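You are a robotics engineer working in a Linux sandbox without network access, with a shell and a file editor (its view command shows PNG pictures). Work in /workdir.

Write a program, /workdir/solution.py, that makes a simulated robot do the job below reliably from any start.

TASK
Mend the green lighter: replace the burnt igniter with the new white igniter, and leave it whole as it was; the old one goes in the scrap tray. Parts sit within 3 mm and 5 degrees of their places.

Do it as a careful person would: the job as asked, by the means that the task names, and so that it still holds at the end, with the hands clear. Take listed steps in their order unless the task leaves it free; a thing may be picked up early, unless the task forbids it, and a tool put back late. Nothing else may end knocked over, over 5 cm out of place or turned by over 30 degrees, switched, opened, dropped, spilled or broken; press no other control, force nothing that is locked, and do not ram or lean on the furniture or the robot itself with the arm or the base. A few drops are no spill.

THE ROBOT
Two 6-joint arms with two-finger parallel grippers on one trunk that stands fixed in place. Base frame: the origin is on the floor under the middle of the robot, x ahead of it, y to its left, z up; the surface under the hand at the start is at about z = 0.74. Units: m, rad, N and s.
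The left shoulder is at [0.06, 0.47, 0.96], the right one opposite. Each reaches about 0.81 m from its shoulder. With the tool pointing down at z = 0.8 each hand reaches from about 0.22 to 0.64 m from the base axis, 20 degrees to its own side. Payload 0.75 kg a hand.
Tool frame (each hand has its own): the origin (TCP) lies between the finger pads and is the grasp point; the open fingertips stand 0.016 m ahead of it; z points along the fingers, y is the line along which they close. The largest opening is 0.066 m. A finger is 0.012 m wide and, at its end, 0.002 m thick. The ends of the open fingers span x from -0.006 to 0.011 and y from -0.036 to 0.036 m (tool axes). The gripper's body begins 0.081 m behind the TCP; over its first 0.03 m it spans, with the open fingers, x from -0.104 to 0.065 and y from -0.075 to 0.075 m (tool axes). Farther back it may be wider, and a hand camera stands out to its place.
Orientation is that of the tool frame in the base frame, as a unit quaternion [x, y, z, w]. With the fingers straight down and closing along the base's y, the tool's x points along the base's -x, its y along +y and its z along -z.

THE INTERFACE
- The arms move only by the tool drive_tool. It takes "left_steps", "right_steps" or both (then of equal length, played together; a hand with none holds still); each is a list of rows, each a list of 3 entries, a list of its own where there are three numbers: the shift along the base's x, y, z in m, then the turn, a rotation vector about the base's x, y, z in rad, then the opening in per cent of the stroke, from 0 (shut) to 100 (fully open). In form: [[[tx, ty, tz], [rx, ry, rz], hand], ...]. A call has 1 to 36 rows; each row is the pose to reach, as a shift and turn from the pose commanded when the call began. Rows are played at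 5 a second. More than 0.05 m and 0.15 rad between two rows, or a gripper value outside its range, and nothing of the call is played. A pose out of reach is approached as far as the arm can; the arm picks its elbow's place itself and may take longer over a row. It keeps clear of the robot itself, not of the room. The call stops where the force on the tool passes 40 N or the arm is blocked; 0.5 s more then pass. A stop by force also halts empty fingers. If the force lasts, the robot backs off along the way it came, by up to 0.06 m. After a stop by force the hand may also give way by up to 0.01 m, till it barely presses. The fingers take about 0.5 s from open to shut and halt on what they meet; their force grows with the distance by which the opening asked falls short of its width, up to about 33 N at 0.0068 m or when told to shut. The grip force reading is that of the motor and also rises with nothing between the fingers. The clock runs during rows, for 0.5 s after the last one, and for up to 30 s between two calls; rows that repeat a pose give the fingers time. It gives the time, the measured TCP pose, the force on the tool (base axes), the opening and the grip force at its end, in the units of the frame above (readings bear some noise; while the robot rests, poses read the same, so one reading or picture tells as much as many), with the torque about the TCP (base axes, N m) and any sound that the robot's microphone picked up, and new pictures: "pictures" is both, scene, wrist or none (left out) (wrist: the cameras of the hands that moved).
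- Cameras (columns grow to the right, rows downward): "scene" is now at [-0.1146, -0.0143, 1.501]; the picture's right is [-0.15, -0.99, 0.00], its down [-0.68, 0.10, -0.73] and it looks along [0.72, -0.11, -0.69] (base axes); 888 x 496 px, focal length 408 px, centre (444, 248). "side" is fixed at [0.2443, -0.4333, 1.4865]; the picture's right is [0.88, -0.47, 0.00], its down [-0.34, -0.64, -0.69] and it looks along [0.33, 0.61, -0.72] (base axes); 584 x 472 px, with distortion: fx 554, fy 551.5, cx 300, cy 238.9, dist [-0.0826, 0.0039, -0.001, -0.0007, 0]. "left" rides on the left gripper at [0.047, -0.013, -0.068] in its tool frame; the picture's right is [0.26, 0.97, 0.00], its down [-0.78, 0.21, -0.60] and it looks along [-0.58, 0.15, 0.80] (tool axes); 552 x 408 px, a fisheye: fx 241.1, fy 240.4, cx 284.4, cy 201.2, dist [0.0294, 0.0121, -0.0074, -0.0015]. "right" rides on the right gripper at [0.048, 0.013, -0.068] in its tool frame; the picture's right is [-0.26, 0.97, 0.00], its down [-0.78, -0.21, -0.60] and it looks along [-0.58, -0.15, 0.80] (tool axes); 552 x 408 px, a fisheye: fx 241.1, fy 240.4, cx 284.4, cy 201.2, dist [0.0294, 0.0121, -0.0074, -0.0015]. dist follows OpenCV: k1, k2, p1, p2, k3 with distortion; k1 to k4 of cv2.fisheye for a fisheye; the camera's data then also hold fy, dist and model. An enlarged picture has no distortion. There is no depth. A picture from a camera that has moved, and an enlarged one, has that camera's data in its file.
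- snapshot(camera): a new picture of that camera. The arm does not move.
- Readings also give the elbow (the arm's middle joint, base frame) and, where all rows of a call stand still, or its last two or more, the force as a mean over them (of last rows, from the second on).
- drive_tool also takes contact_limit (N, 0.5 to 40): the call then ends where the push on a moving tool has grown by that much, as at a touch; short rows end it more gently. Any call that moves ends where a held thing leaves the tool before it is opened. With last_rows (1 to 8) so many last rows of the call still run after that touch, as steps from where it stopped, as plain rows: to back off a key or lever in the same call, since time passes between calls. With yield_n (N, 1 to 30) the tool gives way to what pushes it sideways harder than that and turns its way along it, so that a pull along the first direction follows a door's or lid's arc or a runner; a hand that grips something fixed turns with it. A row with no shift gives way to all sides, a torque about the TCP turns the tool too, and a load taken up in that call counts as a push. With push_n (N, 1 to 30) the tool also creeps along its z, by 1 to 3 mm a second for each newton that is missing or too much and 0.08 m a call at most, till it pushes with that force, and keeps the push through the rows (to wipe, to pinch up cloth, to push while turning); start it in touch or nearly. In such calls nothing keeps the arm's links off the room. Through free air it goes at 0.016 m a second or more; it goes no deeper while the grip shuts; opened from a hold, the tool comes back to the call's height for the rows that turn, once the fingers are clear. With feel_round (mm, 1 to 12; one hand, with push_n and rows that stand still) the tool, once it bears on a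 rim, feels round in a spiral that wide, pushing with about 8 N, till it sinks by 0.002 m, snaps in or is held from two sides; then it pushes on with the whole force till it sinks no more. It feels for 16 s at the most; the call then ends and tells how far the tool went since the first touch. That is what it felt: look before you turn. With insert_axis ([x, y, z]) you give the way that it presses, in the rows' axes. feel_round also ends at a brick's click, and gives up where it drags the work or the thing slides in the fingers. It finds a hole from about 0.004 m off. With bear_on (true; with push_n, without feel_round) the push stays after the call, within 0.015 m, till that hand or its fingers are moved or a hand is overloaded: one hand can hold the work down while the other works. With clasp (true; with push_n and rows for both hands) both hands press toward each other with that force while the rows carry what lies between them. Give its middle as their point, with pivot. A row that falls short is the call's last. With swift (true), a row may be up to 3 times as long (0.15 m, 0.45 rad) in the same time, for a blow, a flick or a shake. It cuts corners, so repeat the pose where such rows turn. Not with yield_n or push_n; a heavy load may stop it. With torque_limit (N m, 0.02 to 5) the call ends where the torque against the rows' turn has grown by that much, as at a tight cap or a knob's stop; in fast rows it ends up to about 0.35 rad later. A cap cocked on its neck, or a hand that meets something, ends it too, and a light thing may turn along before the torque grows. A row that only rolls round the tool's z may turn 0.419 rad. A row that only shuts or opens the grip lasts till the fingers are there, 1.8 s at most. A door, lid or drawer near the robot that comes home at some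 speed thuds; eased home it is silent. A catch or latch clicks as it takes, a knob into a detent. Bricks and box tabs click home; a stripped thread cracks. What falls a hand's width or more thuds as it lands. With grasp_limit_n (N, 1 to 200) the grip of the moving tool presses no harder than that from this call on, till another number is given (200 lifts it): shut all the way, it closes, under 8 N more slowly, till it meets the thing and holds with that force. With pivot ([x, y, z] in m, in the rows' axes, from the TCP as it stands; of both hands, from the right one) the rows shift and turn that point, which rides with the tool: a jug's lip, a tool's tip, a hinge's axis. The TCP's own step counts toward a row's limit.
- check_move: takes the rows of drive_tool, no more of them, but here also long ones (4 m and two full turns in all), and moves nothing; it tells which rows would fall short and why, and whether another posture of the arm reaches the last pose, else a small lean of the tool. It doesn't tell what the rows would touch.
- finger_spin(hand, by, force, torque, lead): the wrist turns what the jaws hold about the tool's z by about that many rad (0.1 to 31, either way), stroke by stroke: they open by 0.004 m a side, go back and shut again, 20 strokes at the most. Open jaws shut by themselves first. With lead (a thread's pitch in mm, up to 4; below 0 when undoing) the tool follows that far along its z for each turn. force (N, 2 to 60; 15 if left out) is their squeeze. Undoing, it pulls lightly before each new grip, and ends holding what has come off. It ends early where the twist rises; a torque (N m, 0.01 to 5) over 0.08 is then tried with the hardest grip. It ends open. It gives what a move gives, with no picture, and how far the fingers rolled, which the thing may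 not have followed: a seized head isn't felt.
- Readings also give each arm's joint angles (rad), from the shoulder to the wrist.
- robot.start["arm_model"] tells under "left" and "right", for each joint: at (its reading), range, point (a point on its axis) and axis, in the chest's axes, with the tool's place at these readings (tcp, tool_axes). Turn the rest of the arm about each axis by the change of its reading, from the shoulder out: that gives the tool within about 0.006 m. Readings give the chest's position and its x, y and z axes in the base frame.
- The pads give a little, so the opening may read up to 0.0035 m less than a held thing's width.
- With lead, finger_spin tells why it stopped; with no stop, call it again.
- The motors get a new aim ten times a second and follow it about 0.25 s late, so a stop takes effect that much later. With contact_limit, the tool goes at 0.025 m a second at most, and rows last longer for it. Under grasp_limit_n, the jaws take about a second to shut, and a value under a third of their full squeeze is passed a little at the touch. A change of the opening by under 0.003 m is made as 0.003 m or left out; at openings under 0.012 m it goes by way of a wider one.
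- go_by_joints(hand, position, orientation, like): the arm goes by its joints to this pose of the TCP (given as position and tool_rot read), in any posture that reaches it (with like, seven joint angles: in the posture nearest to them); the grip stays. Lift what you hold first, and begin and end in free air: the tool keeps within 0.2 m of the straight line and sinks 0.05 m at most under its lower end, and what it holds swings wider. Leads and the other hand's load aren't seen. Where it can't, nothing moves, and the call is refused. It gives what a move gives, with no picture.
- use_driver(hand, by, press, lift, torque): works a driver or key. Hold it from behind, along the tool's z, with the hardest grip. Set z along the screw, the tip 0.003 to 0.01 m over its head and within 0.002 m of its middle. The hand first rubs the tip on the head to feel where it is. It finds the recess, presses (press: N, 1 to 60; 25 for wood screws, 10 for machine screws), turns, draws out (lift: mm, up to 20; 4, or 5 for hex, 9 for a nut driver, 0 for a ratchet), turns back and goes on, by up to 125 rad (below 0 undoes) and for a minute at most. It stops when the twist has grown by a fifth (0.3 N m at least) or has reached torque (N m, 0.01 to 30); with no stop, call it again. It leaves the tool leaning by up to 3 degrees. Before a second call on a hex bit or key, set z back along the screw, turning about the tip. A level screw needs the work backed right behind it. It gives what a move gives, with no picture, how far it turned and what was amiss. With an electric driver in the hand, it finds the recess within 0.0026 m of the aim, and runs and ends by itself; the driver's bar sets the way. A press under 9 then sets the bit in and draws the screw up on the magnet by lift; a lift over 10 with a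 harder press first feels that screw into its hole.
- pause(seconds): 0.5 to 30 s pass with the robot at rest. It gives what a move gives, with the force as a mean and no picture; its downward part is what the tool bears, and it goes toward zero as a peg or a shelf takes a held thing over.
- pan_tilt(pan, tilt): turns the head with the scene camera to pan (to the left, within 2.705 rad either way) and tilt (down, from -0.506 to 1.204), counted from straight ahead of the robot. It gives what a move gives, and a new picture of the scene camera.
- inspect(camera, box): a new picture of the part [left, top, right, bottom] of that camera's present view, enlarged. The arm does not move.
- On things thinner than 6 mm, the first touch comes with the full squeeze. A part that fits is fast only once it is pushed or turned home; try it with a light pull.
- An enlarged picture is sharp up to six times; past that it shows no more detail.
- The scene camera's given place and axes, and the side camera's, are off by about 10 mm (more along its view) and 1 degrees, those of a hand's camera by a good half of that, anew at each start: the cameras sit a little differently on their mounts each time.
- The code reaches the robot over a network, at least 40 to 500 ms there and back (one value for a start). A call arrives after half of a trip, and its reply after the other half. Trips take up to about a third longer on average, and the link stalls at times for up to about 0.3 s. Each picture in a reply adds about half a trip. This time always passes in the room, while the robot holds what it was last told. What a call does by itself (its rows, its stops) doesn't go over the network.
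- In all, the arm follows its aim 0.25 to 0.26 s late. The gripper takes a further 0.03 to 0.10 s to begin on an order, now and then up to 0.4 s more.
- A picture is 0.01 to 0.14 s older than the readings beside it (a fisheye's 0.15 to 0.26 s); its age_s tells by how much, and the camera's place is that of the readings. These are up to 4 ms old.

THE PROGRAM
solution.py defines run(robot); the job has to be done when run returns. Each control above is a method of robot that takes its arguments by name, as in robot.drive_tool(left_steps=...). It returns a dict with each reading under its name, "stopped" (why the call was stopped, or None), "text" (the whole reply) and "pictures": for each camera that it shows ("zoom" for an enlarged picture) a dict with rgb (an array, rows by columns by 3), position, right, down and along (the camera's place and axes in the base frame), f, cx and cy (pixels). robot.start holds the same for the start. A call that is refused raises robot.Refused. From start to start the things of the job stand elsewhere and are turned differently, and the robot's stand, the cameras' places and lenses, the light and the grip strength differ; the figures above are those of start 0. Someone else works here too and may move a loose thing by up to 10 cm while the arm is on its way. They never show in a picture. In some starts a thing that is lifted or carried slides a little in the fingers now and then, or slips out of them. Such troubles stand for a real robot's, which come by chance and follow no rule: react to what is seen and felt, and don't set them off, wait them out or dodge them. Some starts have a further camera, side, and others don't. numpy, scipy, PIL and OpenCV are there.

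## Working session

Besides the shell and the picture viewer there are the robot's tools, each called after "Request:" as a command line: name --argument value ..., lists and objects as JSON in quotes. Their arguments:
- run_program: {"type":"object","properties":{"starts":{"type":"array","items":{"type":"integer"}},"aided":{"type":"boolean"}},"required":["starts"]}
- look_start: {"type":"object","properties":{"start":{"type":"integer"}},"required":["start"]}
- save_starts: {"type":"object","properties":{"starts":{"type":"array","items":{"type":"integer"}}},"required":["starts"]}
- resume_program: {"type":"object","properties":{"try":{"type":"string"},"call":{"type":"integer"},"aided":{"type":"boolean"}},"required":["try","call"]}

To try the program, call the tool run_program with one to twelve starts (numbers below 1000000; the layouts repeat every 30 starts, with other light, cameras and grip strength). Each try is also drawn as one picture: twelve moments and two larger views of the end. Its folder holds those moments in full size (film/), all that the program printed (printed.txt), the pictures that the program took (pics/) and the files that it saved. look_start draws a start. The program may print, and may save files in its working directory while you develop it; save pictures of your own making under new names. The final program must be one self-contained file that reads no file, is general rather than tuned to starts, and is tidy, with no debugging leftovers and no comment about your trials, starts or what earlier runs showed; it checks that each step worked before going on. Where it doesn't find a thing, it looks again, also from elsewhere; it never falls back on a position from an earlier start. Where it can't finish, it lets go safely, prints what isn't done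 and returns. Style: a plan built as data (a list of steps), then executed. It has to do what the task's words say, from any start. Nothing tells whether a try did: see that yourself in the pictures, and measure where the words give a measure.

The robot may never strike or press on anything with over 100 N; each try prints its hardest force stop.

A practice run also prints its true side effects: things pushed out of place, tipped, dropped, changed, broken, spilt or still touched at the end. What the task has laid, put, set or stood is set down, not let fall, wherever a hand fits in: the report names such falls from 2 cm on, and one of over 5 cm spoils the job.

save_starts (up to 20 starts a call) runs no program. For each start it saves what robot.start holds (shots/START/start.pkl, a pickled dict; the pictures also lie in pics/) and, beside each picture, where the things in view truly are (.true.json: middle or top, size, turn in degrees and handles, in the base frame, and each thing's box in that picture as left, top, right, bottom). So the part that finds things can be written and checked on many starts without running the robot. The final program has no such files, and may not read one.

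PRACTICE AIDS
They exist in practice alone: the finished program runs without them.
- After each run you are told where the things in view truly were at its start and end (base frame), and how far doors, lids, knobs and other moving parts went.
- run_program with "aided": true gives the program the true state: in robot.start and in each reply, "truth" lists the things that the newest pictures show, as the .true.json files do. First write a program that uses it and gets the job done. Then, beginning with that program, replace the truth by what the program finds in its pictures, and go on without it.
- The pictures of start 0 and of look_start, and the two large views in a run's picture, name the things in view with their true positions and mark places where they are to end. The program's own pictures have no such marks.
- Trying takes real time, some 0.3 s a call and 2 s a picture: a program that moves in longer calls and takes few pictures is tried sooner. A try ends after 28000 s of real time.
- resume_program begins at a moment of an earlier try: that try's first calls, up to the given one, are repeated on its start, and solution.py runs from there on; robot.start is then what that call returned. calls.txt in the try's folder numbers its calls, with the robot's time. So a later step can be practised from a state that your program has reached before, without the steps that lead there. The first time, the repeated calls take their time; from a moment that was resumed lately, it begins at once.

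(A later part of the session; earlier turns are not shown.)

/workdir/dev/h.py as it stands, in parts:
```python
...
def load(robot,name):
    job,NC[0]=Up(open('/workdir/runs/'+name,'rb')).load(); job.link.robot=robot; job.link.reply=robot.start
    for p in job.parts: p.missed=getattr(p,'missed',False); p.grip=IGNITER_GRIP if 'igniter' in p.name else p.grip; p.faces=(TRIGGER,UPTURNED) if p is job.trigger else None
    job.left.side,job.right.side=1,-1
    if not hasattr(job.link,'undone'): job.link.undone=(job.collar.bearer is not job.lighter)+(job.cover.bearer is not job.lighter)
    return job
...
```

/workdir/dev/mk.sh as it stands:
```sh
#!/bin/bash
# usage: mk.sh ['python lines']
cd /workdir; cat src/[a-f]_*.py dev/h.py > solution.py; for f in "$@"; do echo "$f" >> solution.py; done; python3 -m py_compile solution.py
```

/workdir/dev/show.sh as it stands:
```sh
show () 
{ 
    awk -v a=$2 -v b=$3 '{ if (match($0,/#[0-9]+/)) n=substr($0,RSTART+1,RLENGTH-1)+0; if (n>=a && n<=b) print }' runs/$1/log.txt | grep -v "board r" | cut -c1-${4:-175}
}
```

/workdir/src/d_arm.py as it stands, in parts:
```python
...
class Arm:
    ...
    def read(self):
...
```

```bash
cd /workdir; . dev/show.sh; show 114_start160 278 304 230; echo; show 115_start163 280 302 230; grep heard runs/114*/log.txt runs/115*/log.txt | cut -c1-140
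```

```text
  #279 t300 R n4 tip[366.1 -5.6 843.3] F[0 2 -6] w65.7  e[-12 -29 -2 44 -12 -49] miss [2.4 1.8 0.9 0.6 -0.1 -0.2] 
    seek lighter 0.93 [362.3 -36.8 740.0][0.0 0.0 -1.2]
    fit[1] #280 R lighter r4 ok 0.99 n183 chi1 d[0.0 -0.4 0.5 0.1 0.0 -0.3] tipd[0.0 -0.1 -0.5] [362.4 -37.4 740.1][0.0 0.0 -1.5]
  #281 t302 R n5 tip[363.8 -7.1 790.7] F[2 1 3] w65.7  e[-10 16 10 59 -21 -61] miss [-1.4 -0.6 -1.4 -0.5 0.0 0.2] 
    fit[2] #282 R lighter r4 ok 0.99 n165 chi2 d[-0.1 -0.6 -0.8 -0.1 0.0 -0.1] tipd[0.1 0.3 0.8] [362.4 -37.6 740.0][0.0 0.0 -1.6]
    fit[3] #282 R new igniter r4 ok 0.84 n88 chi3 d[-0.3 4.5 0.2 9.1 -0.0 0.0] tipd[0.0 -0.6 -0.2] [369.8 29.9 749.1][9.1 0.1 -1.5]
  #283 t304 R n3 tip[370.0 25.3 804.6] F[-7 -11 2] w22.0  e[-6 8 4 46 -25 -44] miss [-0.2 0.1 -2.3 -0.1 0.4 0.4] 
    fit[4] #284 R lighter r4 ok 0.99 n127 chi1 d[0.1 0.9 0.5 0.1 0.0 0.2] tipd[-0.1 -0.2 -0.5] [362.5 -37.5 740.0][-0.0 0.0 -1.4]
  #285 t305 R n2 tip[371.2 25.6 783.7] F[2 2 4] w22.0  e[-5 8 19 52 -29 -48] miss [1.2 -0.2 0.7 -0.1 -0.1 0.1] 
    fit[6] #286 R lighter r4 ok 0.99 n122 chi0 d[0.1 -0.3 -0.1 -0.0 0.1 0.0] tipd[-0.1 0.1 0.1] [362.5 -37.7 740.0][-0.0 0.0 -1.4]
  #287 t306 R n2 tip[370.1 25.8 770.6] F[2 2 4] w22.0  e[-8 10 17 59 -26 -56] miss [0.1 0.1 0.6 -0.1 -0.2 -0.1] 
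  #288 t307 R n2 tip[370.3 24.6 761.3] F[0 1 3] w22.0  e[-13 11 14 60 -27 -63] miss [0.3 -1.1 0.3 -0.2 0.1 -0.4] 
  #289 t308 R n2 tip[371.5 25.2 758.7] F[-5 -7 3] w22.0  e[-12 14 1 61 -24 -61] miss [1.5 -0.5 1.7 0.1 -0.2 -0.3] 
    fit[8] #290 R lighter r4 ok 0.99 n118 chi0 d[-0.0 0.2 -0.1 -0.0 0.0 -0.1] tipd[-0.0 0.0 0.1] [362.4 -37.4 740.0][-0.0 0.0 -1.5]
  #291 t309 R n2 tip[371.7 28.4 771.3] F[0 -1 -4] w22.0  e[-7 -38 12 57 -23 -60] miss [1.8 2.5 1.3 0.3 -0.2 -0.2] 
  #292 t311 R n3 tip[370.1 25.2 762.0] F[1 2 3] w22.0  e[-12 13 18 63 -30 -62] miss [0.2 -0.8 1.0 -0.1 0.0 0.0] 
  #293 t312 R n2 tip[369.1 24.9 757.4] F[2 2 4] w22.0  e[-6 15 13 59 -27 -62] miss [-0.9 -1.0 0.4 -0.1 0.2 -0.1] 
    fit[10] #294 R lighter r4 ok 0.99 n120 chi0 d[-0.1 -0.1 -0.0 -0.0 0.0 0.0] tipd[-0.0 0.0 0.0] [362.2 -37.4 740.0][-0.0 0.0 -1.5]
  #295 t314 R n5 tip[369.4 25.5 757.1] F[3 2 6] w10.6  e[-7 15 10 58 -19 -62]
  #296 t315 R n2 tip[368.3 20.3 757.1] F[9 12 -6] w10.6  e[-14 -28 6 60 -17 -57] miss [-1.0 -1.2 -0.0 0.0 -0.3 0.1] touch
  #297 t316 R n5 tip[369.0 19.7 757.7] F[9 10 -5] w21.7  e[-12 -26 4 56 -17 -58]
  #298 t318 R n2 tip[371.3 22.0 774.1] F[8 10 -4] w21.7  e[-12 -27 3 56 -14 -57] miss [2.3 2.3 4.4 0.7 -0.6 -0.2] touch
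  #299 t318 R n2 tip[368.4 19.2 793.9] F[-1 1 -6] w21.7  e[-12 -30 -1 55 -23 -52] miss [-0.6 -0.5 0.9 0.1 -0.1 0.2] 
  #300 t320 R n3 tip[365.0 -7.5 794.6] F[9 10 -5] w65.7  e[-14 -21 5 62 -17 -61] miss [0.0 -1.0 2.6 0.2 -0.4 -0.2] 
    fit[12] #301 R lighter r4 ok 0.99 n174 chi3 d[-1.2 -2.3 -0.0 -0.0 0.0 -0.2] tipd[0.2 0.3 0.0] [361.2 -39.4 740.0][0.0 0.0 -1.7]
    fit[13] #301 R new igniter r4 ok 0.78 n82 chi1 d[-0.8 -2.5 -0.1 -1.1 0.0 -0.4] tipd[0.1 0.4 0.0] [369.1 23.8 749.0][-1.0 -0.0 -1.9]
   TRUTH gas tank [358 65 752] y-92 t0 | white ign [368 20 755] y-92 t0 | red trigg [364 -18 753] y-92 t0 | green cas [372 207 746] y-90 t0 | nose coll [346 -163 752] y-4 t90 | green lig [360 -43 749] y-92 t0 | scrap tra [485 -135
   off [-0.0 -0.5 -0.0][-1.0 -0.1 -0.2]
=== 10 close the cover (call 301)
  #302 t323 R n14 tip[335.3 -293.3 911.2] F[9 4 -3] w65.7  e[-23 -1 23 42 -12 -62] miss [5.3 6.7 11.2 1.3 -1.9 -0.2] 
  #303 t327 L n13 tip[361.8 66.4 829.1] F[-6 8 0] w65.7  e[-7 5 -7 32 -3 -32] miss [-1.4 6.0 -13.4 1.7 0.9 -0.4] 
    seek lighter 0.95 [361.8 -39.0 740.0][0.0 0.0 -1.2]
    fit[15] #304 L lighter r4 ok 0.99 n183 chi0 d[-0.8 -1.0 -0.2 0.1 0.1 -0.8] tipd[-0.1 0.2 0.1] [361.0 -39.9 740.0][0.0 0.0 -2.0]

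  #281 t330 R n3 tip[368.0 -19.9 843.6] F[1 2 -5] w65.8  e[-12 -23 2 54 -17 -58] miss [1.2 1.9 1.2 0.7 0.2 0.3] 
    seek lighter 0.89 [362.6 -49.1 740.0][0.0 0.0 -3.7]
    fit[1] #282 R lighter r4 ok 0.99 n183 chi1 d[-0.8 -1.7 0.5 0.1 0.0 -1.3] tipd[0.1 0.0 -0.5] [362.0 -50.9 740.0][0.0 0.0 -5.0]
  #283 t333 R n5 tip[364.0 -22.6 790.1] F[1 0 3] w65.8  e[-6 24 3 59 -21 -58] miss [-2.7 -2.4 -2.0 -0.4 0.4 -0.0] 
    fit[2] #284 R lighter r4 ok 0.99 n142 chi0 d[-0.3 -0.0 -0.4 -0.0 0.0 -0.0] tipd[0.1 0.1 0.4] [361.8 -50.7 740.0][0.0 0.0 -5.1]
    fit[3] #284 R new igniter r4 ok 0.81 n85 chi3 d[-0.1 4.3 0.2 10.1 -0.0 -0.4] tipd[0.0 -0.5 -0.1] [373.4 15.6 749.1][10.1 0.5 -5.4]
  #285 t334 R n3 tip[371.6 10.3 805.5] F[-8 -9 1] w21.6  e[-8 26 -16 58 -13 -57] miss [-1.8 -1.2 -1.5 -0.2 -0.1 0.2] 
    fit[4] #286 R lighter r4 ok 0.99 n129 chi0 d[0.4 0.3 -0.1 -0.0 0.1 0.2] tipd[-0.1 0.0 0.1] [362.2 -50.9 740.0][-0.0 0.0 -4.9]
  #287 t336 R n2 tip[374.5 10.5 782.3] F[-6 -8 4] w21.6  e[-13 25 -13 65 -19 -68] miss [1.1 -1.4 -0.7 -0.2 0.1 -0.3] 
    fit[6] #288 R lighter r4 ok 0.99 n123 chi0 d[-0.1 0.2 0.0 -0.0 0.0 -0.1] tipd[-0.0 0.0 0.0] [362.0 -50.7 740.0][-0.0 0.0 -4.9]
  #289 t337 R n2 tip[373.6 11.4 769.3] F[-6 -8 3] w21.6  e[-5 23 -10 66 -24 -65] miss [0.3 -0.7 -0.7 -0.2 0.2 0.1] 
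  #290 t338 R n2 tip[373.3 11.0 759.3] F[2 1 3] w21.6  e[-6 23 -1 71 -19 -70] miss [-0.0 -1.1 -1.7 -0.3 -0.0 -0.1] 
  #291 t340 R n2 tip[374.0 13.6 757.8] F[-6 -8 3] w21.6  e[-8 25 -16 67 -9 -67] miss [0.6 1.6 0.9 0.4 -0.4 -0.1] 
    fit[8] #292 R lighter r4 ok 0.99 n97 chi0 d[-0.3 -0.5 -0.1 -0.0 -0.0 0.0] tipd[0.0 0.1 0.1] [361.6 -51.1 740.0][-0.0 0.0 -4.9]
  #293 t342 R n5 tip[374.1 14.8 758.0] F[-1 -2 5] w10.8  e[-9 24 -14 63 -7 -67]
  #294 t343 R n2 tip[374.0 11.1 757.8] F[7 9 -5] w10.8  e[-14 -21 0 69 -15 -70] miss [0.3 0.3 -0.2 0.0 -0.1 -0.1] touch
  #295 t345 R n5 tip[373.8 10.8 758.3] F[6 9 -5] w21.8  e[-13 -18 -5 62 -12 -66]
  #296 t346 R n2 tip[373.8 10.1 769.0] F[3 3 -6] w21.8  e[-12 -21 -6 60 -14 -64] miss [-0.0 -0.7 -1.2 -0.0 0.2 -0.2] touch
  #297 t347 R n2 tip[373.7 12.2 793.6] F[0 1 -6] w21.8  e[-8 -19 -14 61 -10 -58] miss [-0.1 1.4 0.6 0.3 -0.2 0.2] 
  #298 t349 R n3 tip[367.9 -20.1 792.9] F[8 9 -5] w65.8  e[-13 -21 5 71 -19 -68] miss [1.5 0.3 0.9 -0.1 -0.1 -0.0] 
    fit[10] #299 R lighter r4 ok 0.99 n149 chi1 d[0.7 -1.2 0.2 0.0 -0.0 -0.3] tipd[-0.1 0.1 -0.2] [362.3 -52.2 740.0][-0.0 0.0 -5.3]
    fit[11] #299 R new igniter r4 ok 0.80 n84 chi0 d[0.7 -0.7 0.0 1.2 0.0 -0.8] tipd[-0.1 0.1 -0.0] [373.8 11.1 749.0][1.2 0.1 -5.8]
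   TRUTH gas tank [368 56 752] y-96 t0 | white ign [376 10 755] y-96 t0 | red trigg [369 -28 753] y-95 t0 | green cas [374 200 746] y-90 t0 | nose coll [347 -168 752] y-7 t90 | burnt ign [484 -132 761] y-92 t0 | green lig [364 -53
   off [-0.3 0.5 0.0][1.2 0.1 -0.5]
=== 10 close the cover (call 299)
  #300 t353 R n14 tip[335.1 -291.7 915.5] F[8 2 -2] w65.8  e[-22 14 12 38 -7 -63] miss [5.1 8.3 15.5 2.0 -2.5 -0.3] 
  #301 t356 L n14 tip[366.6 52.3 824.7] F[-6 8 0] w66.0  e[-5 6 -9 36 -4 -36] miss [-1.5 5.4 -17.8 1.9 0.8 -0.2] 
    seek lighter 0.92 [361.2 -53.9 740.0][0.0 0.0 -6.2]
    fit[13] #302 L lighter r4 ok 0.99 n183 chi1 d[1.3 0.1 0.3 0.1 0.1 0.7] tipd[-0.1 -0.1 -0.5] [362.5 -54.1 740.0][0.0 0.0 -5.5]
runs/114_start160/log.txt:  #341 t364 L n2 tip[362.0 20.0 764.2] F[5 -6 14] w16.0 heard: snap e[-5 7 11 19 -21 -16]
runs/115_start163/log.txt:  #337 t396 L n2 tip[366.1 7.7 764.7] F[-4 6 10] w16.5 heard: snap e[-7 8 15 18 -22 -14]
```

```bash
cd /workdir; bash dev/mk.sh "RESUME=('113_start160',9,10)"; cat > dev/audit.py <<'E'
import glob,pickle,sys,re,numpy as np
for d in sorted(glob.glob('/workdir/runs/%s*'%(sys.argv[1] if len(sys.argv)>1 else ''))):
    try:
        if 'MENDED' not in open(d+'/printed.txt').read(): continue
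        T=pickle.load(open(d+'/looks.pkl','rb'))[-1]['truth']; s=T['green lighter']
    except Exception: continue
    a=np.radians(s['yaw']+90); R=np.array([[np.cos(a),np.sin(a),0],[-np.sin(a),np.cos(a),0],[0,0,1]]); out=''; bad=False
    for n,ref in (('white igniter',(7,64,6)),('red trigger',(2.5,25.5,4)),('green case cover',(0,56,10.7)),('nose collar',(-7,-30,4))):
        t=T[n]; o=R@(np.array(t['centre'])-s['centre'])*1e3-ref; tilt=t['tilt']-90*(n=='nose collar'); yaw=0 if n=='nose collar' else t['yaw']-s['yaw']
        bad|=np.linalg.norm(o)>1.9 or abs(tilt)>1.5 or abs(yaw)>2.5
        out+=' %s %4.1f %4.1f %4.1f t%.0f y%.0f |'%(n.split()[-1][:4],*o,tilt,yaw)
    if bad or len(sys.argv)>1: print(d.split('/')[-1],'BAD' if bad else 'ok ',out)
E
python3 dev/audit.py; python3 dev/audit.py 113; python3 - <<'E'
import pickle
T=pickle.load(open('/workdir/runs/113_start160/looks.pkl','rb'))
print(T[3]['truth']['nose collar']); print(T[-1]['truth']['nose collar'])
E
```

```text
045_start2 BAD  igni -2.1  0.1  0.0 t0 y0 | trig -1.0  0.5  0.0 t0 y0 | cove -1.0 -0.0  0.3 t0 y1 | coll -0.5 -0.1  0.0 t0 y0 |
054_start5 BAD  igni -2.1  1.1  0.0 t0 y1 | trig -1.0  0.5  0.0 t0 y1 | cove -1.0 -0.0  0.3 t0 y1 | coll -0.5 -0.1  0.0 t0 y0 |
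059_start13 BAD  igni -2.1  0.1  0.0 t0 y1 | trig -1.0  0.5  0.0 t0 y0 | cove -1.0 -0.0  0.3 t0 y0 | coll -0.5 -0.1  0.0 t0 y0 |
063_start16 BAD  igni -2.0  0.0  0.0 t0 y0 | trig -0.5 -0.5  0.0 t0 y0 | cove  0.0  0.0  0.3 t0 y0 | coll -0.0  0.0  0.0 t0 y0 |
066_start32 BAD  igni -2.0  0.0  0.0 t0 y0 | trig -0.5  0.5  0.0 t0 y1 | cove -1.0 -0.0  0.3 t0 y0 | coll -0.0  0.0  0.0 t0 y0 |
070_start38 BAD  igni -2.0  0.0  0.0 t0 y-1 | trig -0.5 -0.5  0.0 t0 y1 | cove -1.0  0.0  0.3 t0 y0 | coll -0.0 -1.0  0.0 t0 y0 |
070_start42 BAD  igni -2.1  0.1  0.0 t0 y1 | trig  0.0  0.5  0.0 t0 y1 | cove -1.0 -0.0  0.3 t0 y1 | coll  0.5 -0.1  0.0 t0 y0 |
075_start46 BAD  igni -2.0  0.0  0.0 t0 y0 | trig -0.5  0.5  0.0 t0 y1 | cove -1.0  0.0  0.3 t0 y0 | coll -0.0  0.0  0.0 t0 y0 |
075_start49 BAD  igni -2.0 -1.0  0.0 t0 y0 | trig -0.5 -0.5  0.0 t0 y1 | cove  0.0  0.0  0.3 t0 y0 | coll -0.0 -1.0  0.0 t0 y0 |
077_start67 BAD  igni -2.1  0.1  0.0 t0 y1 | trig -1.0  0.5  0.0 t0 y1 | cove -1.0 -0.0  0.3 t0 y1 | coll -0.5 -0.1  0.0 t0 y0 |
082_start74 BAD  igni -2.0  0.0  0.0 t0 y0 | trig -0.5  0.5  0.0 t0 y1 | cove -1.0  0.0  0.3 t0 y0 | coll -0.0  0.0  0.0 t0 y0 |
083_start77 BAD  igni -2.0 -1.0  0.0 t0 y0 | trig -0.5 -0.5  0.0 t0 y2 | cove -1.0  0.0  0.3 t0 y0 | coll -0.0 -1.0  0.0 t0 y0 |
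083_start79 BAD  igni -2.0  0.0  0.0 t0 y0 | trig -0.5 -0.5  0.0 t0 y0 | cove -1.0  0.0  0.3 t0 y0 | coll -0.0 -1.0  0.0 t0 y0 |
104_start127 BAD  igni -2.0  0.0  0.0 t0 y0 | trig -0.5  0.5  0.0 t0 y0 | cove -1.0  0.0  0.3 t0 y0 | coll -0.0  0.0  0.0 t0 y0 |
104_start131 BAD  igni -2.0  0.0  0.0 t0 y0 | trig -0.5  0.5  0.0 t0 y0 | cove  0.0  0.0  0.3 t0 y0 | coll -1.0  0.0  0.0 t0 y0 |
113_start160 BAD  igni  0.0  0.0  0.0 t0 y1 | trig  0.5  0.5  0.0 t0 y1 | cove  1.0  0.0  2.3 t2 y0 | coll -0.0  0.0  0.0 t0 y0 |
113_start139 ok   igni -1.0  0.0  0.0 t0 y-1 | trig -0.5  0.5  0.0 t0 y0 | cove  0.0  0.0  0.3 t0 y0 | coll -0.0  0.0  0.0 t0 y0 |
113_start159 ok   igni  0.0  0.0  0.0 t0 y0 | trig  0.5  0.5  0.0 t0 y0 | cove  1.0  0.0  0.3 t0 y0 | coll -0.0  0.0  0.0 t0 y0 |
113_start160 BAD  igni  0.0  0.0  0.0 t0 y1 | trig  0.5  0.5  0.0 t0 y1 | cove  1.0  0.0  2.3 t2 y0 | coll -0.0  0.0  0.0 t0 y0 |
113_start161 ok   igni  0.0  0.0  0.0 t0 y0 | trig  0.5  0.5  0.0 t0 y-1 | cove  0.0  0.0 -0.7 t0 y0 | coll -0.0  0.0  0.0 t0 y0 |
113_start162 ok   igni -1.1 -0.9  0.0 t0 y0 | trig  0.1 -0.5  0.0 t0 y0 | cove  0.0  0.0  0.3 t0 y1 | coll  0.5 -0.1  0.0 t0 y0 |
113_start163 ok   igni -1.0 -1.0  0.0 t0 y0 | trig -0.5 -0.5  0.0 t0 y1 | cove  0.0  0.0  0.3 t0 y0 | coll -0.0  0.0  0.0 t0 y0 |
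{'name': 'nose collar', 'centre': [0.565, 0.116, 0.764], 'size': [0.024, 0.024, 0.026], 'yaw': 88.0, 'tilt': 90, 'foot_top_z': [0.752, 0.776]}
{'name': 'nose collar', 'centre': [0.566, 0.113, 0.764], 'size': [0.024, 0.024, 0.026], 'yaw': -17.0, 'tilt': 90, 'foot_top_z': [0.752, 0.776]}
```

Request:
resume_program --try "113_start160" --call 278 --aided true

```text
start 160: the program ran to its end; ended at 497 s after 178 calls; force stops 0; side effects: none; picture: runs/116_start160/film.png
truly, at the start (base frame, m): white igniter middle [0.485, 0.284, 0.757], turned -90.0 degrees; red trigger middle [0.575, 0.171, 0.764], turned -90.0 degrees; green case cover middle [0.572, 0.202, 0.771], turned -90.0 degrees; nose collar middle [0.565, 0.116, 0.764], turned 88.0 degrees; scrap tray top [0.485, -0.135, 0.755], turned -90.0 degrees; scrap tray middle [0.485, -0.135, 0.762], turned -90.0 degrees; gas lighter board middle [0.555, 0.12, 0.745], turned -90.0 degrees; green lighter middle [0.572, 0.146, 0.76], turned -90.0 degrees
truly, at the end (base frame, m): gas tank middle [0.566, 0.255, 0.763], turned -90.0 degrees; white igniter middle [0.579, 0.21, 0.766], turned -91.0 degrees; red trigger middle [0.574, 0.172, 0.764], turned -90.0 degrees; green case cover middle [0.572, 0.202, 0.771], turned -90.0 degrees; nose collar middle [0.565, 0.116, 0.764], turned 179.0 degrees; burnt igniter middle [0.484, -0.134, 0.761], turned -90.0 degrees; scrap tray top [0.485, -0.135, 0.755], turned -90.0 degrees; scrap tray middle [0.485, -0.135, 0.762], turned -90.0 degrees; green lighter middle [0.572, 0.146, 0.76], turned -91.0 degrees; gas lighter board middle [0.555, 0.12, 0.745], turned -90.0 degrees
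TROUBLE 12 call 419 the lighter isn't where it should be
MENDED
10@278 f8 11@340 f12 12@399 13@455 cpu 5
```

```bash
cd /workdir; . dev/show.sh; grep -n "heard\|===\|!!!" runs/116_start160/log.txt | cut -c1-170; show 116_start160 330 340 200; show 116_start160 399 456 200
```

```text
2:=== 10 close the cover (call 278)
84:  #336 t361 L n2 tip[365.0 24.0 764.3] F[4 -5 15] w16.0 heard: snap e[-6 18 10 17 -18 -12]
91:=== 11 push the collar home (call 340)
154:  #388 t420 L n2 tip[369.9 14.0 748.4] F[1 11 2] w49.0 heard: snap e[17 -14 -12 58 -12 -55]
169:=== 12 put the lighter back (call 399)
199:!!! TROUBLE the lighter isn't where it should be
209:=== 12 put the lighter back (call 428)
246:=== 13 take the hands clear (call 455)
    fit[29] #330 L lighter r4 ok 0.99 n128 chi2 d[1.0 -0.2 1.7 -0.1 -0.2 0.1] tipd[-0.4 0.3 -1.6] [365.4 -37.2 740.1][0.0 0.0 -1.1]
  #331 t356 L n2 tip[364.9 23.5 772.9] F[2 -2 3] w15.6  e[-10 -4 8 14 -20 -9] miss [-0.7 0.7 -1.2 0.3 0.1 -0.3] 
  #332 t357 L n2 tip[365.3 23.0 769.0] F[2 -2 3] w15.6  e[-10 -2 8 17 -19 -12] miss [-0.3 0.2 -0.1 0.1 -0.1 -0.0] 
  #333 t358 L n2 tip[364.6 24.1 766.0] F[-2 2 2] w15.6  e[-11 -2 7 18 -26 -16] miss [-0.9 1.3 -0.1 0.4 0.1 -0.0] touch
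  #334 t359 L n2 tip[364.8 23.9 765.5] F[-5 8 8] w15.6  e[-7 8 11 19 -24 -16]
  #335 t360 L n2 tip[365.2 23.5 765.2] F[2 -2 12] w16.0  e[-7 13 12 18 -21 -14]
  #336 t361 L n2 tip[365.0 24.0 764.3] F[4 -5 15] w16.0 heard: snap e[-6 18 10 17 -18 -12]
  #337 t362 L n2 tip[365.2 24.7 765.2] F[-6 6 -1] w15.6  e[-7 -21 3 19 -24 -12]
  #338 t364 L n5 tip[365.5 24.4 765.6] F[-3 5 -2] w15.6  e[-7 -22 5 18 -24 -12]
  #339 t365 L n2 tip[365.4 25.0 778.4] F[0 0 -5] w15.6  e[-5 -43 0 17 -22 -12] miss [-0.1 0.6 0.7 0.2 0.2 0.1] touch
  #340 t366 L n2 tip[365.4 24.7 793.7] F[-1 1 -6] w15.6  e[-4 -43 0 13 -21 -12] miss [-0.1 0.3 0.7 0.1 0.2 0.1] 
   TRUTH gas tank [361 69 752] y-92 t0 | white ign [373 24 755] y-92 t0 | red trigg [368 -14 753] y-91 t0 | green cas [366 16 760] y-92 t0 | nose coll [350 -162 752] y-1 t90 | burnt ign [484 -134 761]
   force 8
=== 11 push the collar home (call 340)
  #399 t433 L n3 tip[372.0 14.1 793.1] F[-1 1 -5] w65.7  e[-6 -35 -5 43 -10 -42] miss [0.8 -1.3 0.1 -0.1 -0.1 -0.2] 
   TRUTH gas tank [367 68 752] y-93 t0 | white ign [377 23 755] y-93 t0 | red trigg [371 -15 753] y-92 t0 | green cas [371 15 760] y-93 t0 | nose coll [359 -71 753] y176 t90 | burnt ign [484 -134 761]
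   force 12
=== 12 put the lighter back (call 399)
  #400 t436 R n12 tip[334.4 -292.7 913.1] F[9 4 -3] w41.4  e[-23 6 13 35 -11 -58] miss [4.4 7.3 13.1 1.8 -1.7 0.1] 
  #401 t438 L n5 tip[371.6 60.7 855.5] F[7 -9 -3] w65.7  e[-10 -30 3 36 -8 -35] miss [-0.6 -1.4 2.5 -0.4 -0.1 -0.2] 
    seek lighter 0.98 [368.0 -37.1 740.0][0.0 0.0 -3.7]
    fit[58] #402 L lighter r4 ok 1.00 n184 chi1 d[1.4 1.2 0.1 0.0 -0.0 1.2] tipd[-0.0 -0.2 -0.1] [369.4 -36.1 740.0][0.0 -0.0 -2.5]
  #403 t440 L n5 tip[370.9 16.9 793.2] F[-6 7 2] w65.7  e[-4 4 -10 39 -9 -36] miss [-0.1 1.1 -3.9 0.3 0.0 -0.1] 
    fit[59] #404 L lighter r4 ok 1.00 n184 chi1 d[-0.2 -1.2 -0.3 0.0 0.0 -0.1] tipd[0.0 0.1 0.2] [369.2 -37.3 740.0][0.0 0.0 -2.6]
  #405 t441 L n2 tip[370.5 15.4 773.8] F[-5 6 4] w65.7  e[-5 8 -11 45 -13 -48] miss [-0.3 0.7 0.8 0.2 0.1 0.3] 
    fit[61] #406 L lighter r4 ok 0.99 n183 chi2 d[-0.4 0.2 -0.6 0.1 0.1 -0.1] tipd[0.0 -0.2 0.5] [368.7 -37.3 740.0][0.0 0.0 -2.6]
  #407 t442 L n2 tip[371.0 14.1 761.0] F[-4 5 4] w65.7  e[-5 8 -9 44 -12 -49] miss [0.3 -0.5 1.0 -0.1 0.0 0.2] 
  #408 t443 L n2 tip[371.4 13.3 752.9] F[-1 1 3] w65.7  e[-5 9 -9 41 -9 -46] miss [0.7 -1.2 1.8 -0.3 -0.2 0.1] 
  #409 t444 L n2 tip[371.2 13.3 748.5] F[0 2 3] w65.7  e[-5 10 -9 37 -6 -44] miss [0.4 -1.3 1.5 -0.3 -0.1 0.2] 
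    fit[63] #410 L lighter r4 ok 0.99 n180 chi1 d[0.3 -0.3 0.6 -0.1 -0.0 0.1] tipd[-0.1 0.2 -0.5] [369.2 -37.5 740.0][0.0 0.0 -2.5]
  #411 t446 L n5 tip[371.0 13.5 747.7] F[-3 4 4] w49.4  e[-5 9 -9 37 -7 -42]
    fit[65] #412 L lighter(held) r4 ok 0.99 n163 chi0 d[-0.2 -0.0 0.1 -0.1 0.2 -0.2] tipd[0.0 0.0 0.0] [368.9 -37.5 740.1][-0.1 0.3 -2.8]
  #413 t448 L n2 tip[371.8 13.0 752.3] F[7 -7 -7] w49.0  e[-5 -31 -10 36 0 -40] miss [0.9 -0.6 0.7 -0.2 -0.2 0.1] touch
  #414 t448 L n2 tip[372.0 12.6 760.1] F[6 -7 -7] w49.0  e[-5 -31 -11 36 3 -38] miss [1.1 -0.9 0.5 -0.3 -0.4 0.0] touch
  #415 t450 L n3 tip[370.3 13.7 791.8] F[3 -3 -7] w49.0  e[-6 -31 -16 36 2 -36] miss [-0.7 0.1 -0.8 -0.1 -0.2 -0.2] 
  #416 t451 L n5 tip[435.8 75.9 789.3] F[-8 6 1] w49.0  e[-12 4 -15 35 2 -38] miss [-1.4 -0.9 -2.7 -0.0 0.1 -0.1] 
  #417 t453 L n5 tip[505.3 140.1 792.1] F[-11 5 1] w48.3  e[-8 -1 -5 27 -8 -29] miss [1.1 0.1 -0.2 -0.3 0.2 -0.3] 
  #418 t455 L n5 tip[570.9 204.8 792.3] F[-13 4 0] w48.3  e[-6 7 -24 23 9 -21] miss [-0.2 1.6 -0.3 -0.1 -0.4 0.1] 
    fit[67] #419 L lighter(held) r4 NO 0.08 n13 chi1 d[0.0 0.0 0.0 -0.0 0.0 -0.0] tipd[0.0 0.0 0.0] 
    fit[68] #419 L lighter(held) r11 NO 0.15 n24 chi2 d[0.0 0.0 0.0 -0.0 0.0 -0.0] tipd[0.0 0.0 0.0] 
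    fit[69] #419 L lighter(held) r24 NO 0.95 n156 chi86 d[0.0 0.0 0.0 -0.0 0.0 -0.0] tipd[0.0 0.0 0.0] 
   TRUTH gas tank [571 251 797] y-95 t1 | white ign [579 206 800] y-95 t1 | red trigg [573 168 799] y-94 t1 | green cas [573 199 805] y-94 t1 | nose coll [559 113 798] y-89 t90 | burnt ign [484 -134 7
!!! TROUBLE the lighter isn't where it should be
  #420 t456 L n5 tip[501.5 138.0 792.9] F[12 -7 -5] w48.3  e[-5 -40 5 32 -5 -31] miss [1.2 -2.2 0.5 0.1 0.1 0.2] 
  #421 t458 L n5 tip[430.5 75.3 793.7] F[10 -8 -5] w48.3  e[-4 -40 7 32 -8 -33] miss [0.9 -0.3 1.2 -0.0 -0.0 0.0] 
  #422 t460 L n5 tip[359.1 13.0 795.3] F[0 1 0] w48.3  e[-1 9 -12 32 -12 -30] miss [0.1 2.0 2.7 0.0 0.0 -0.1] 
  #423 t461 L n3 tip[359.5 12.0 761.4] F[-3 3 2] w48.3  e[1 8 -11 35 -14 -32] miss [0.6 0.9 -0.2 0.1 0.0 -0.1] 
  #424 t462 L n2 tip[358.5 11.8 752.2] F[-3 5 2] w48.3  e[-2 9 -11 43 -13 -39] miss [-0.5 0.7 -0.5 0.3 -0.1 -0.0] 
  #425 t463 L n2 tip[358.8 11.1 748.6] F[-7 8 7] w48.3  e[-7 14 -11 49 -18 -51] miss [-0.1 0.1 2.5 0.1 0.1 0.2] touch
  #426 t465 L n5 tip[360.4 11.3 746.3] F[-5 6 3] w66.1  e[-6 9 -10 49 -9 -51]
  #427 t466 L n2 tip[361.3 12.2 758.1] F[6 -9 -6] w66.1  e[-5 -31 1 42 -7 -40] miss [0.9 0.9 -0.1 0.1 -0.0 0.3] touch
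  #428 t467 L n3 tip[360.4 10.6 792.9] F[-1 0 -5] w66.1  e[-1 -33 -8 36 -9 -35] miss [-0.1 -0.7 -0.1 -0.0 0.1 0.1] 
=== 12 put the lighter back (call 428)
  #429 t469 L n5 tip[360.2 55.4 855.4] F[7 -8 -3] w66.1  e[-10 -38 21 40 -17 -47] miss [1.1 -4.0 2.4 -0.1 -0.0 -0.0] 
    seek lighter 0.97 [356.8 -45.4 740.0][0.0 0.0 -3.7]
    fit[71] #430 L lighter r4 ok 1.00 n184 chi1 d[0.3 0.5 1.2 -0.1 0.0 -0.4] tipd[0.2 0.0 -1.1] [357.4 -44.7 740.0][0.0 -0.0 -4.1]
  #431 t471 L n5 tip[356.2 11.1 794.0] F[-7 8 2] w66.1  e[-5 11 -23 31 -5 -36] miss [-4.3 4.0 -3.0 0.1 0.2 0.1] 
    fit[72] #432 L lighter r4 ok 0.99 n183 chi1 d[-0.2 -1.1 -0.1 -0.0 -0.0 -0.1] tipd[0.1 0.2 0.1] [357.2 -45.7 740.0][0.0 -0.0 -4.2]
  #433 t472 L n2 tip[360.3 6.0 772.2] F[-5 8 3] w66.1  e[-5 4 -11 42 -16 -44] miss [1.2 -0.4 -0.8 0.3 0.0 -0.1] 
    fit[74] #434 L lighter r4 ok 0.99 n183 chi2 d[0.3 0.5 -0.7 0.1 0.0 -0.0] tipd[0.0 -0.2 0.7] [356.2 -45.3 740.0][0.0 -0.0 -4.3]
  #435 t473 L n2 tip[361.1 5.8 761.3] F[2 -2 2] w66.1  e[-9 6 3 44 -13 -44] miss [2.0 -0.8 1.3 -0.1 -0.3 -0.1] 
  #436 t474 L n2 tip[359.8 5.7 752.1] F[2 -1 3] w66.1  e[-7 8 0 50 -8 -56] miss [0.7 -1.0 1.1 -0.0 -0.3 0.3] 
  #437 t475 L n2 tip[359.4 6.6 747.4] F[2 -3 3] w66.1  e[-12 9 -2 49 -8 -52] miss [0.3 -0.1 0.4 0.0 -0.2 0.1] 
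    fit[76] #438 L lighter r4 ok 0.99 n177 chi0 d[-0.5 0.4 0.0 -0.0 0.0 0.1] tipd[0.0 0.0 -0.0] [355.4 -44.8 740.0][0.0 0.0 -4.2]
  #439 t477 L n5 tip[360.2 7.4 746.8] F[0 1 7] w49.0  e[-10 8 -3 46 -7 -50]
    fit[78] #440 L lighter(held) r4 ok 0.99 n163 chi1 d[0.7 -0.0 0.3 0.0 0.3 -0.4] tipd[0.0 0.0 0.0] [356.4 -44.8 740.3][-0.0 0.3 -4.7]
  #441 t479 L n2 tip[360.0 8.3 750.0] F[8 -10 -7] w49.0  e[-9 -34 -5 45 -7 -45] miss [-0.0 0.9 -0.8 0.1 0.1 -0.0] touch
  #442 t480 L n2 tip[359.4 7.9 757.1] F[5 -5 -7] w49.0  e[-5 -36 -6 37 -6 -38] miss [-0.7 0.5 -1.7 -0.0 0.2 -0.1] touch
  #443 t481 L n3 tip[359.3 7.3 789.9] F[0 -1 -7] w49.0  e[-5 -36 -15 34 -4 -32] miss [-0.8 -0.1 -1.7 -0.2 0.1 -0.3] 
  #444 t482 L n5 tip[431.0 74.0 789.0] F[-9 6 1] w49.0  e[-6 4 -19 27 2 -22] miss [1.1 1.0 -1.4 -0.4 -0.1 -0.1] 
  #445 t484 L n5 tip[501.7 138.9 792.1] F[-11 5 0] w49.0  e[-7 5 -13 31 -1 -25] miss [1.2 0.1 1.0 0.1 -0.2 -0.1] 
  #446 t486 L n5 tip[570.6 203.6 789.1] F[-14 4 1] w49.0  e[-7 0 -16 25 5 -20] miss [-0.4 -0.9 -2.5 -0.2 0.0 -0.0] 
    fit[80] #447 L lighter(held) r4 ok 0.95 n155 chi0 d[-0.0 -0.0 -0.1 0.0 -0.2 -0.1] tipd[0.0 0.0 0.0] [571.2 151.2 782.6][-0.2 -0.2 0.1]
  #448 t487 L n2 tip[573.2 203.6 775.6] F[-3 0 2] w49.0  e[-7 6 -14 26 1 -24] miss [2.2 -1.0 3.9 -0.2 -0.4 0.3] 
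  #449 t488 L n2 tip[570.2 205.5 763.0] F[2 -1 3] w49.0  e[-5 5 -5 26 -4 -23] miss [-0.8 0.9 0.3 0.0 0.2 0.0] 
  #450 t489 L n2 tip[570.7 204.3 757.5] F[-12 4 3] w49.0  e[-4 8 -20 30 0 -26] miss [-0.3 -0.3 1.3 0.1 -0.1 0.0] touch
  #451 t490 L n2 tip[571.0 204.2 757.4] F[-12 5 6] w49.0  e[-8 12 -19 29 -4 -25] miss [-0.0 -0.3 3.7 0.0 -0.1 -0.0] touch
  #452 t492 L n5 tip[571.4 204.5 755.7] F[-7 3 3] w66.1  e[-8 8 -18 29 -1 -25]
  #453 t493 L n2 tip[573.2 204.5 768.5] F[2 -2 -6] w66.1  e[-6 -37 -16 22 7 -12] miss [1.8 0.1 0.7 -0.2 -0.4 -0.1] touch
  #454 t494 L n2 tip[572.7 203.3 794.5] F[5 -2 -5] w66.1  e[-4 -33 -18 24 11 -16] miss [1.3 -1.1 1.5 -0.1 -0.5 -0.0] 
    fit[82] #455 L lighter r4 ok 0.99 n183 chi1 d[0.3 -0.3 0.3 0.1 -0.1 -0.1] tipd[0.1 0.5 -0.3] [572.0 152.1 751.1][0.0 0.0 0.0]
   TRUTH gas tank [566 255 763] y-90 t0 | white ign [579 210 766] y-91 t0 | red trigg [574 172 764] y-90 t0 | green cas [572 202 771] y-90 t0 | nose coll [565 116 764] y179 t90 | burnt ign [484 -134 7
=== 13 take the hands clear (call 455)
  #456 t497 L n13 tip[334.4 337.8 910.5] F[8 -3 -2] w66.1  e[-13 -13 12 27 -2 -39] miss [4.4 -2.2 10.5 -0.3 -1.3 0.3] 
   TRUTH gas tank [566 255 763] y-90 t0 | white ign [579 210 766] y-91 t0 | red trigg [574 172 764] y-90 t0 | green cas [572 202 771] y-90 t0 | nose coll [565 116 764] y179 t90 | burnt ign [484 -134 7
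```

View /workdir/runs/116_start160/film.png

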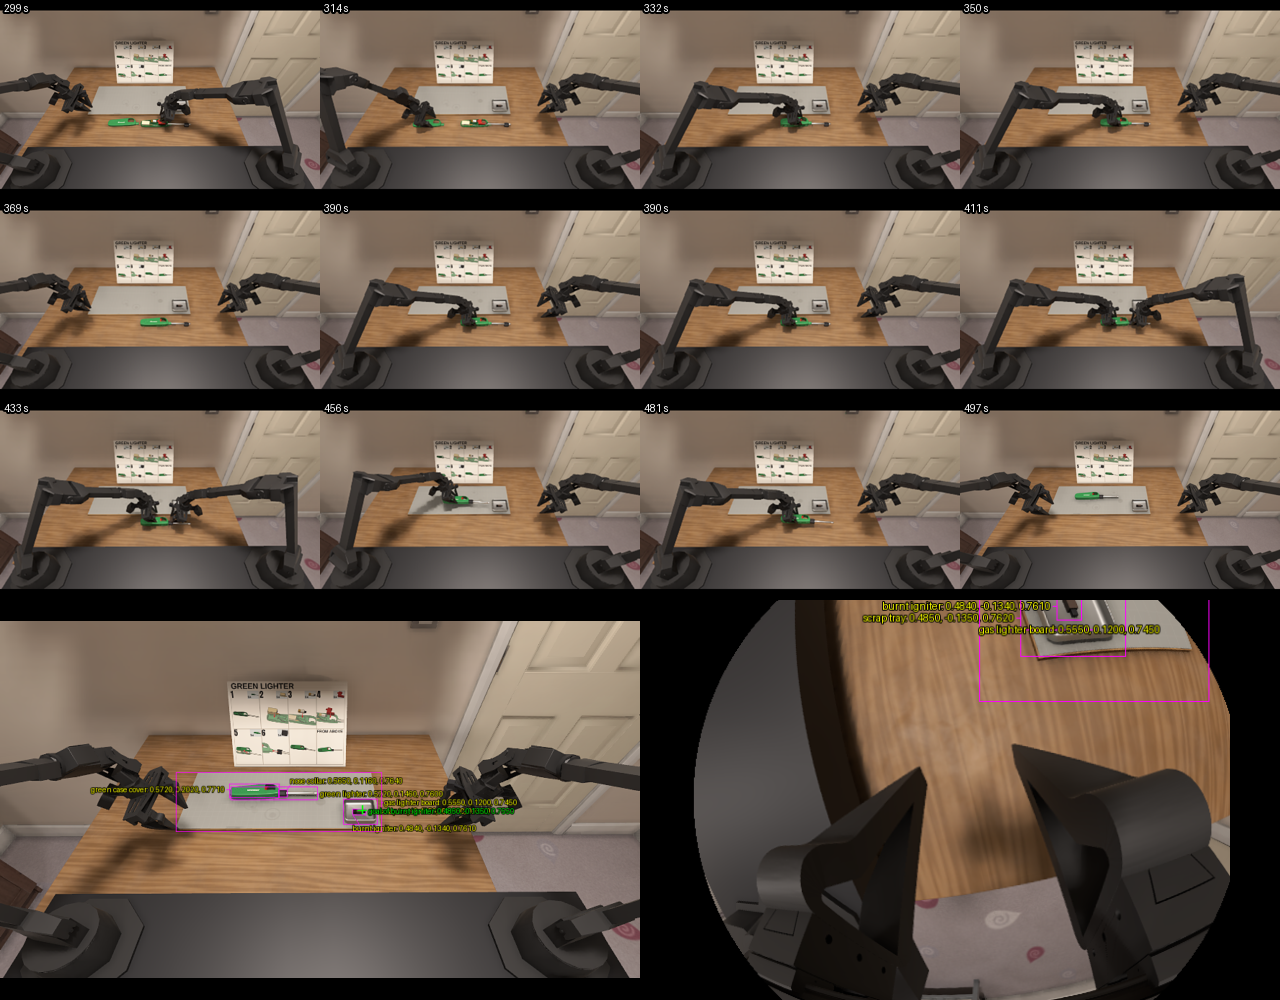

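```bash
cd /workdir && ls && wc -l src/*.py && cat dev/final.sh && cat dev/mk.sh && ls old | tail -20
```

```text
__pycache__
dev
log.txt
old
pics
runs
shots
solution.py
src
start0
  123 src/a_geo.py
  175 src/b_pic.py
   77 src/c_shapes.py
  172 src/d_arm.py
  156 src/e_est.py
  737 src/f_job.py
 1440 total
#!/bin/bash
cd /workdir; cat src/[a-f]_*.py | grep -v -E '^\s+self\.(quality|score|off|miss|force) = ' > solution.py; python3 -m py_compile solution.py
#!/bin/bash
# usage: mk.sh ['python lines']
cd /workdir; cat src/[a-f]_*.py dev/h.py > solution.py; for f in "$@"; do echo "$f" >> solution.py; done; python3 -m py_compile solution.py
src2
src_044
src_054
src_056
src_059
src_060
src_065
src_068
src_070
src_075
src_076
src_077
src_082
src_084
src_094
src_095
src_102
src_103
src_110
src_112
```

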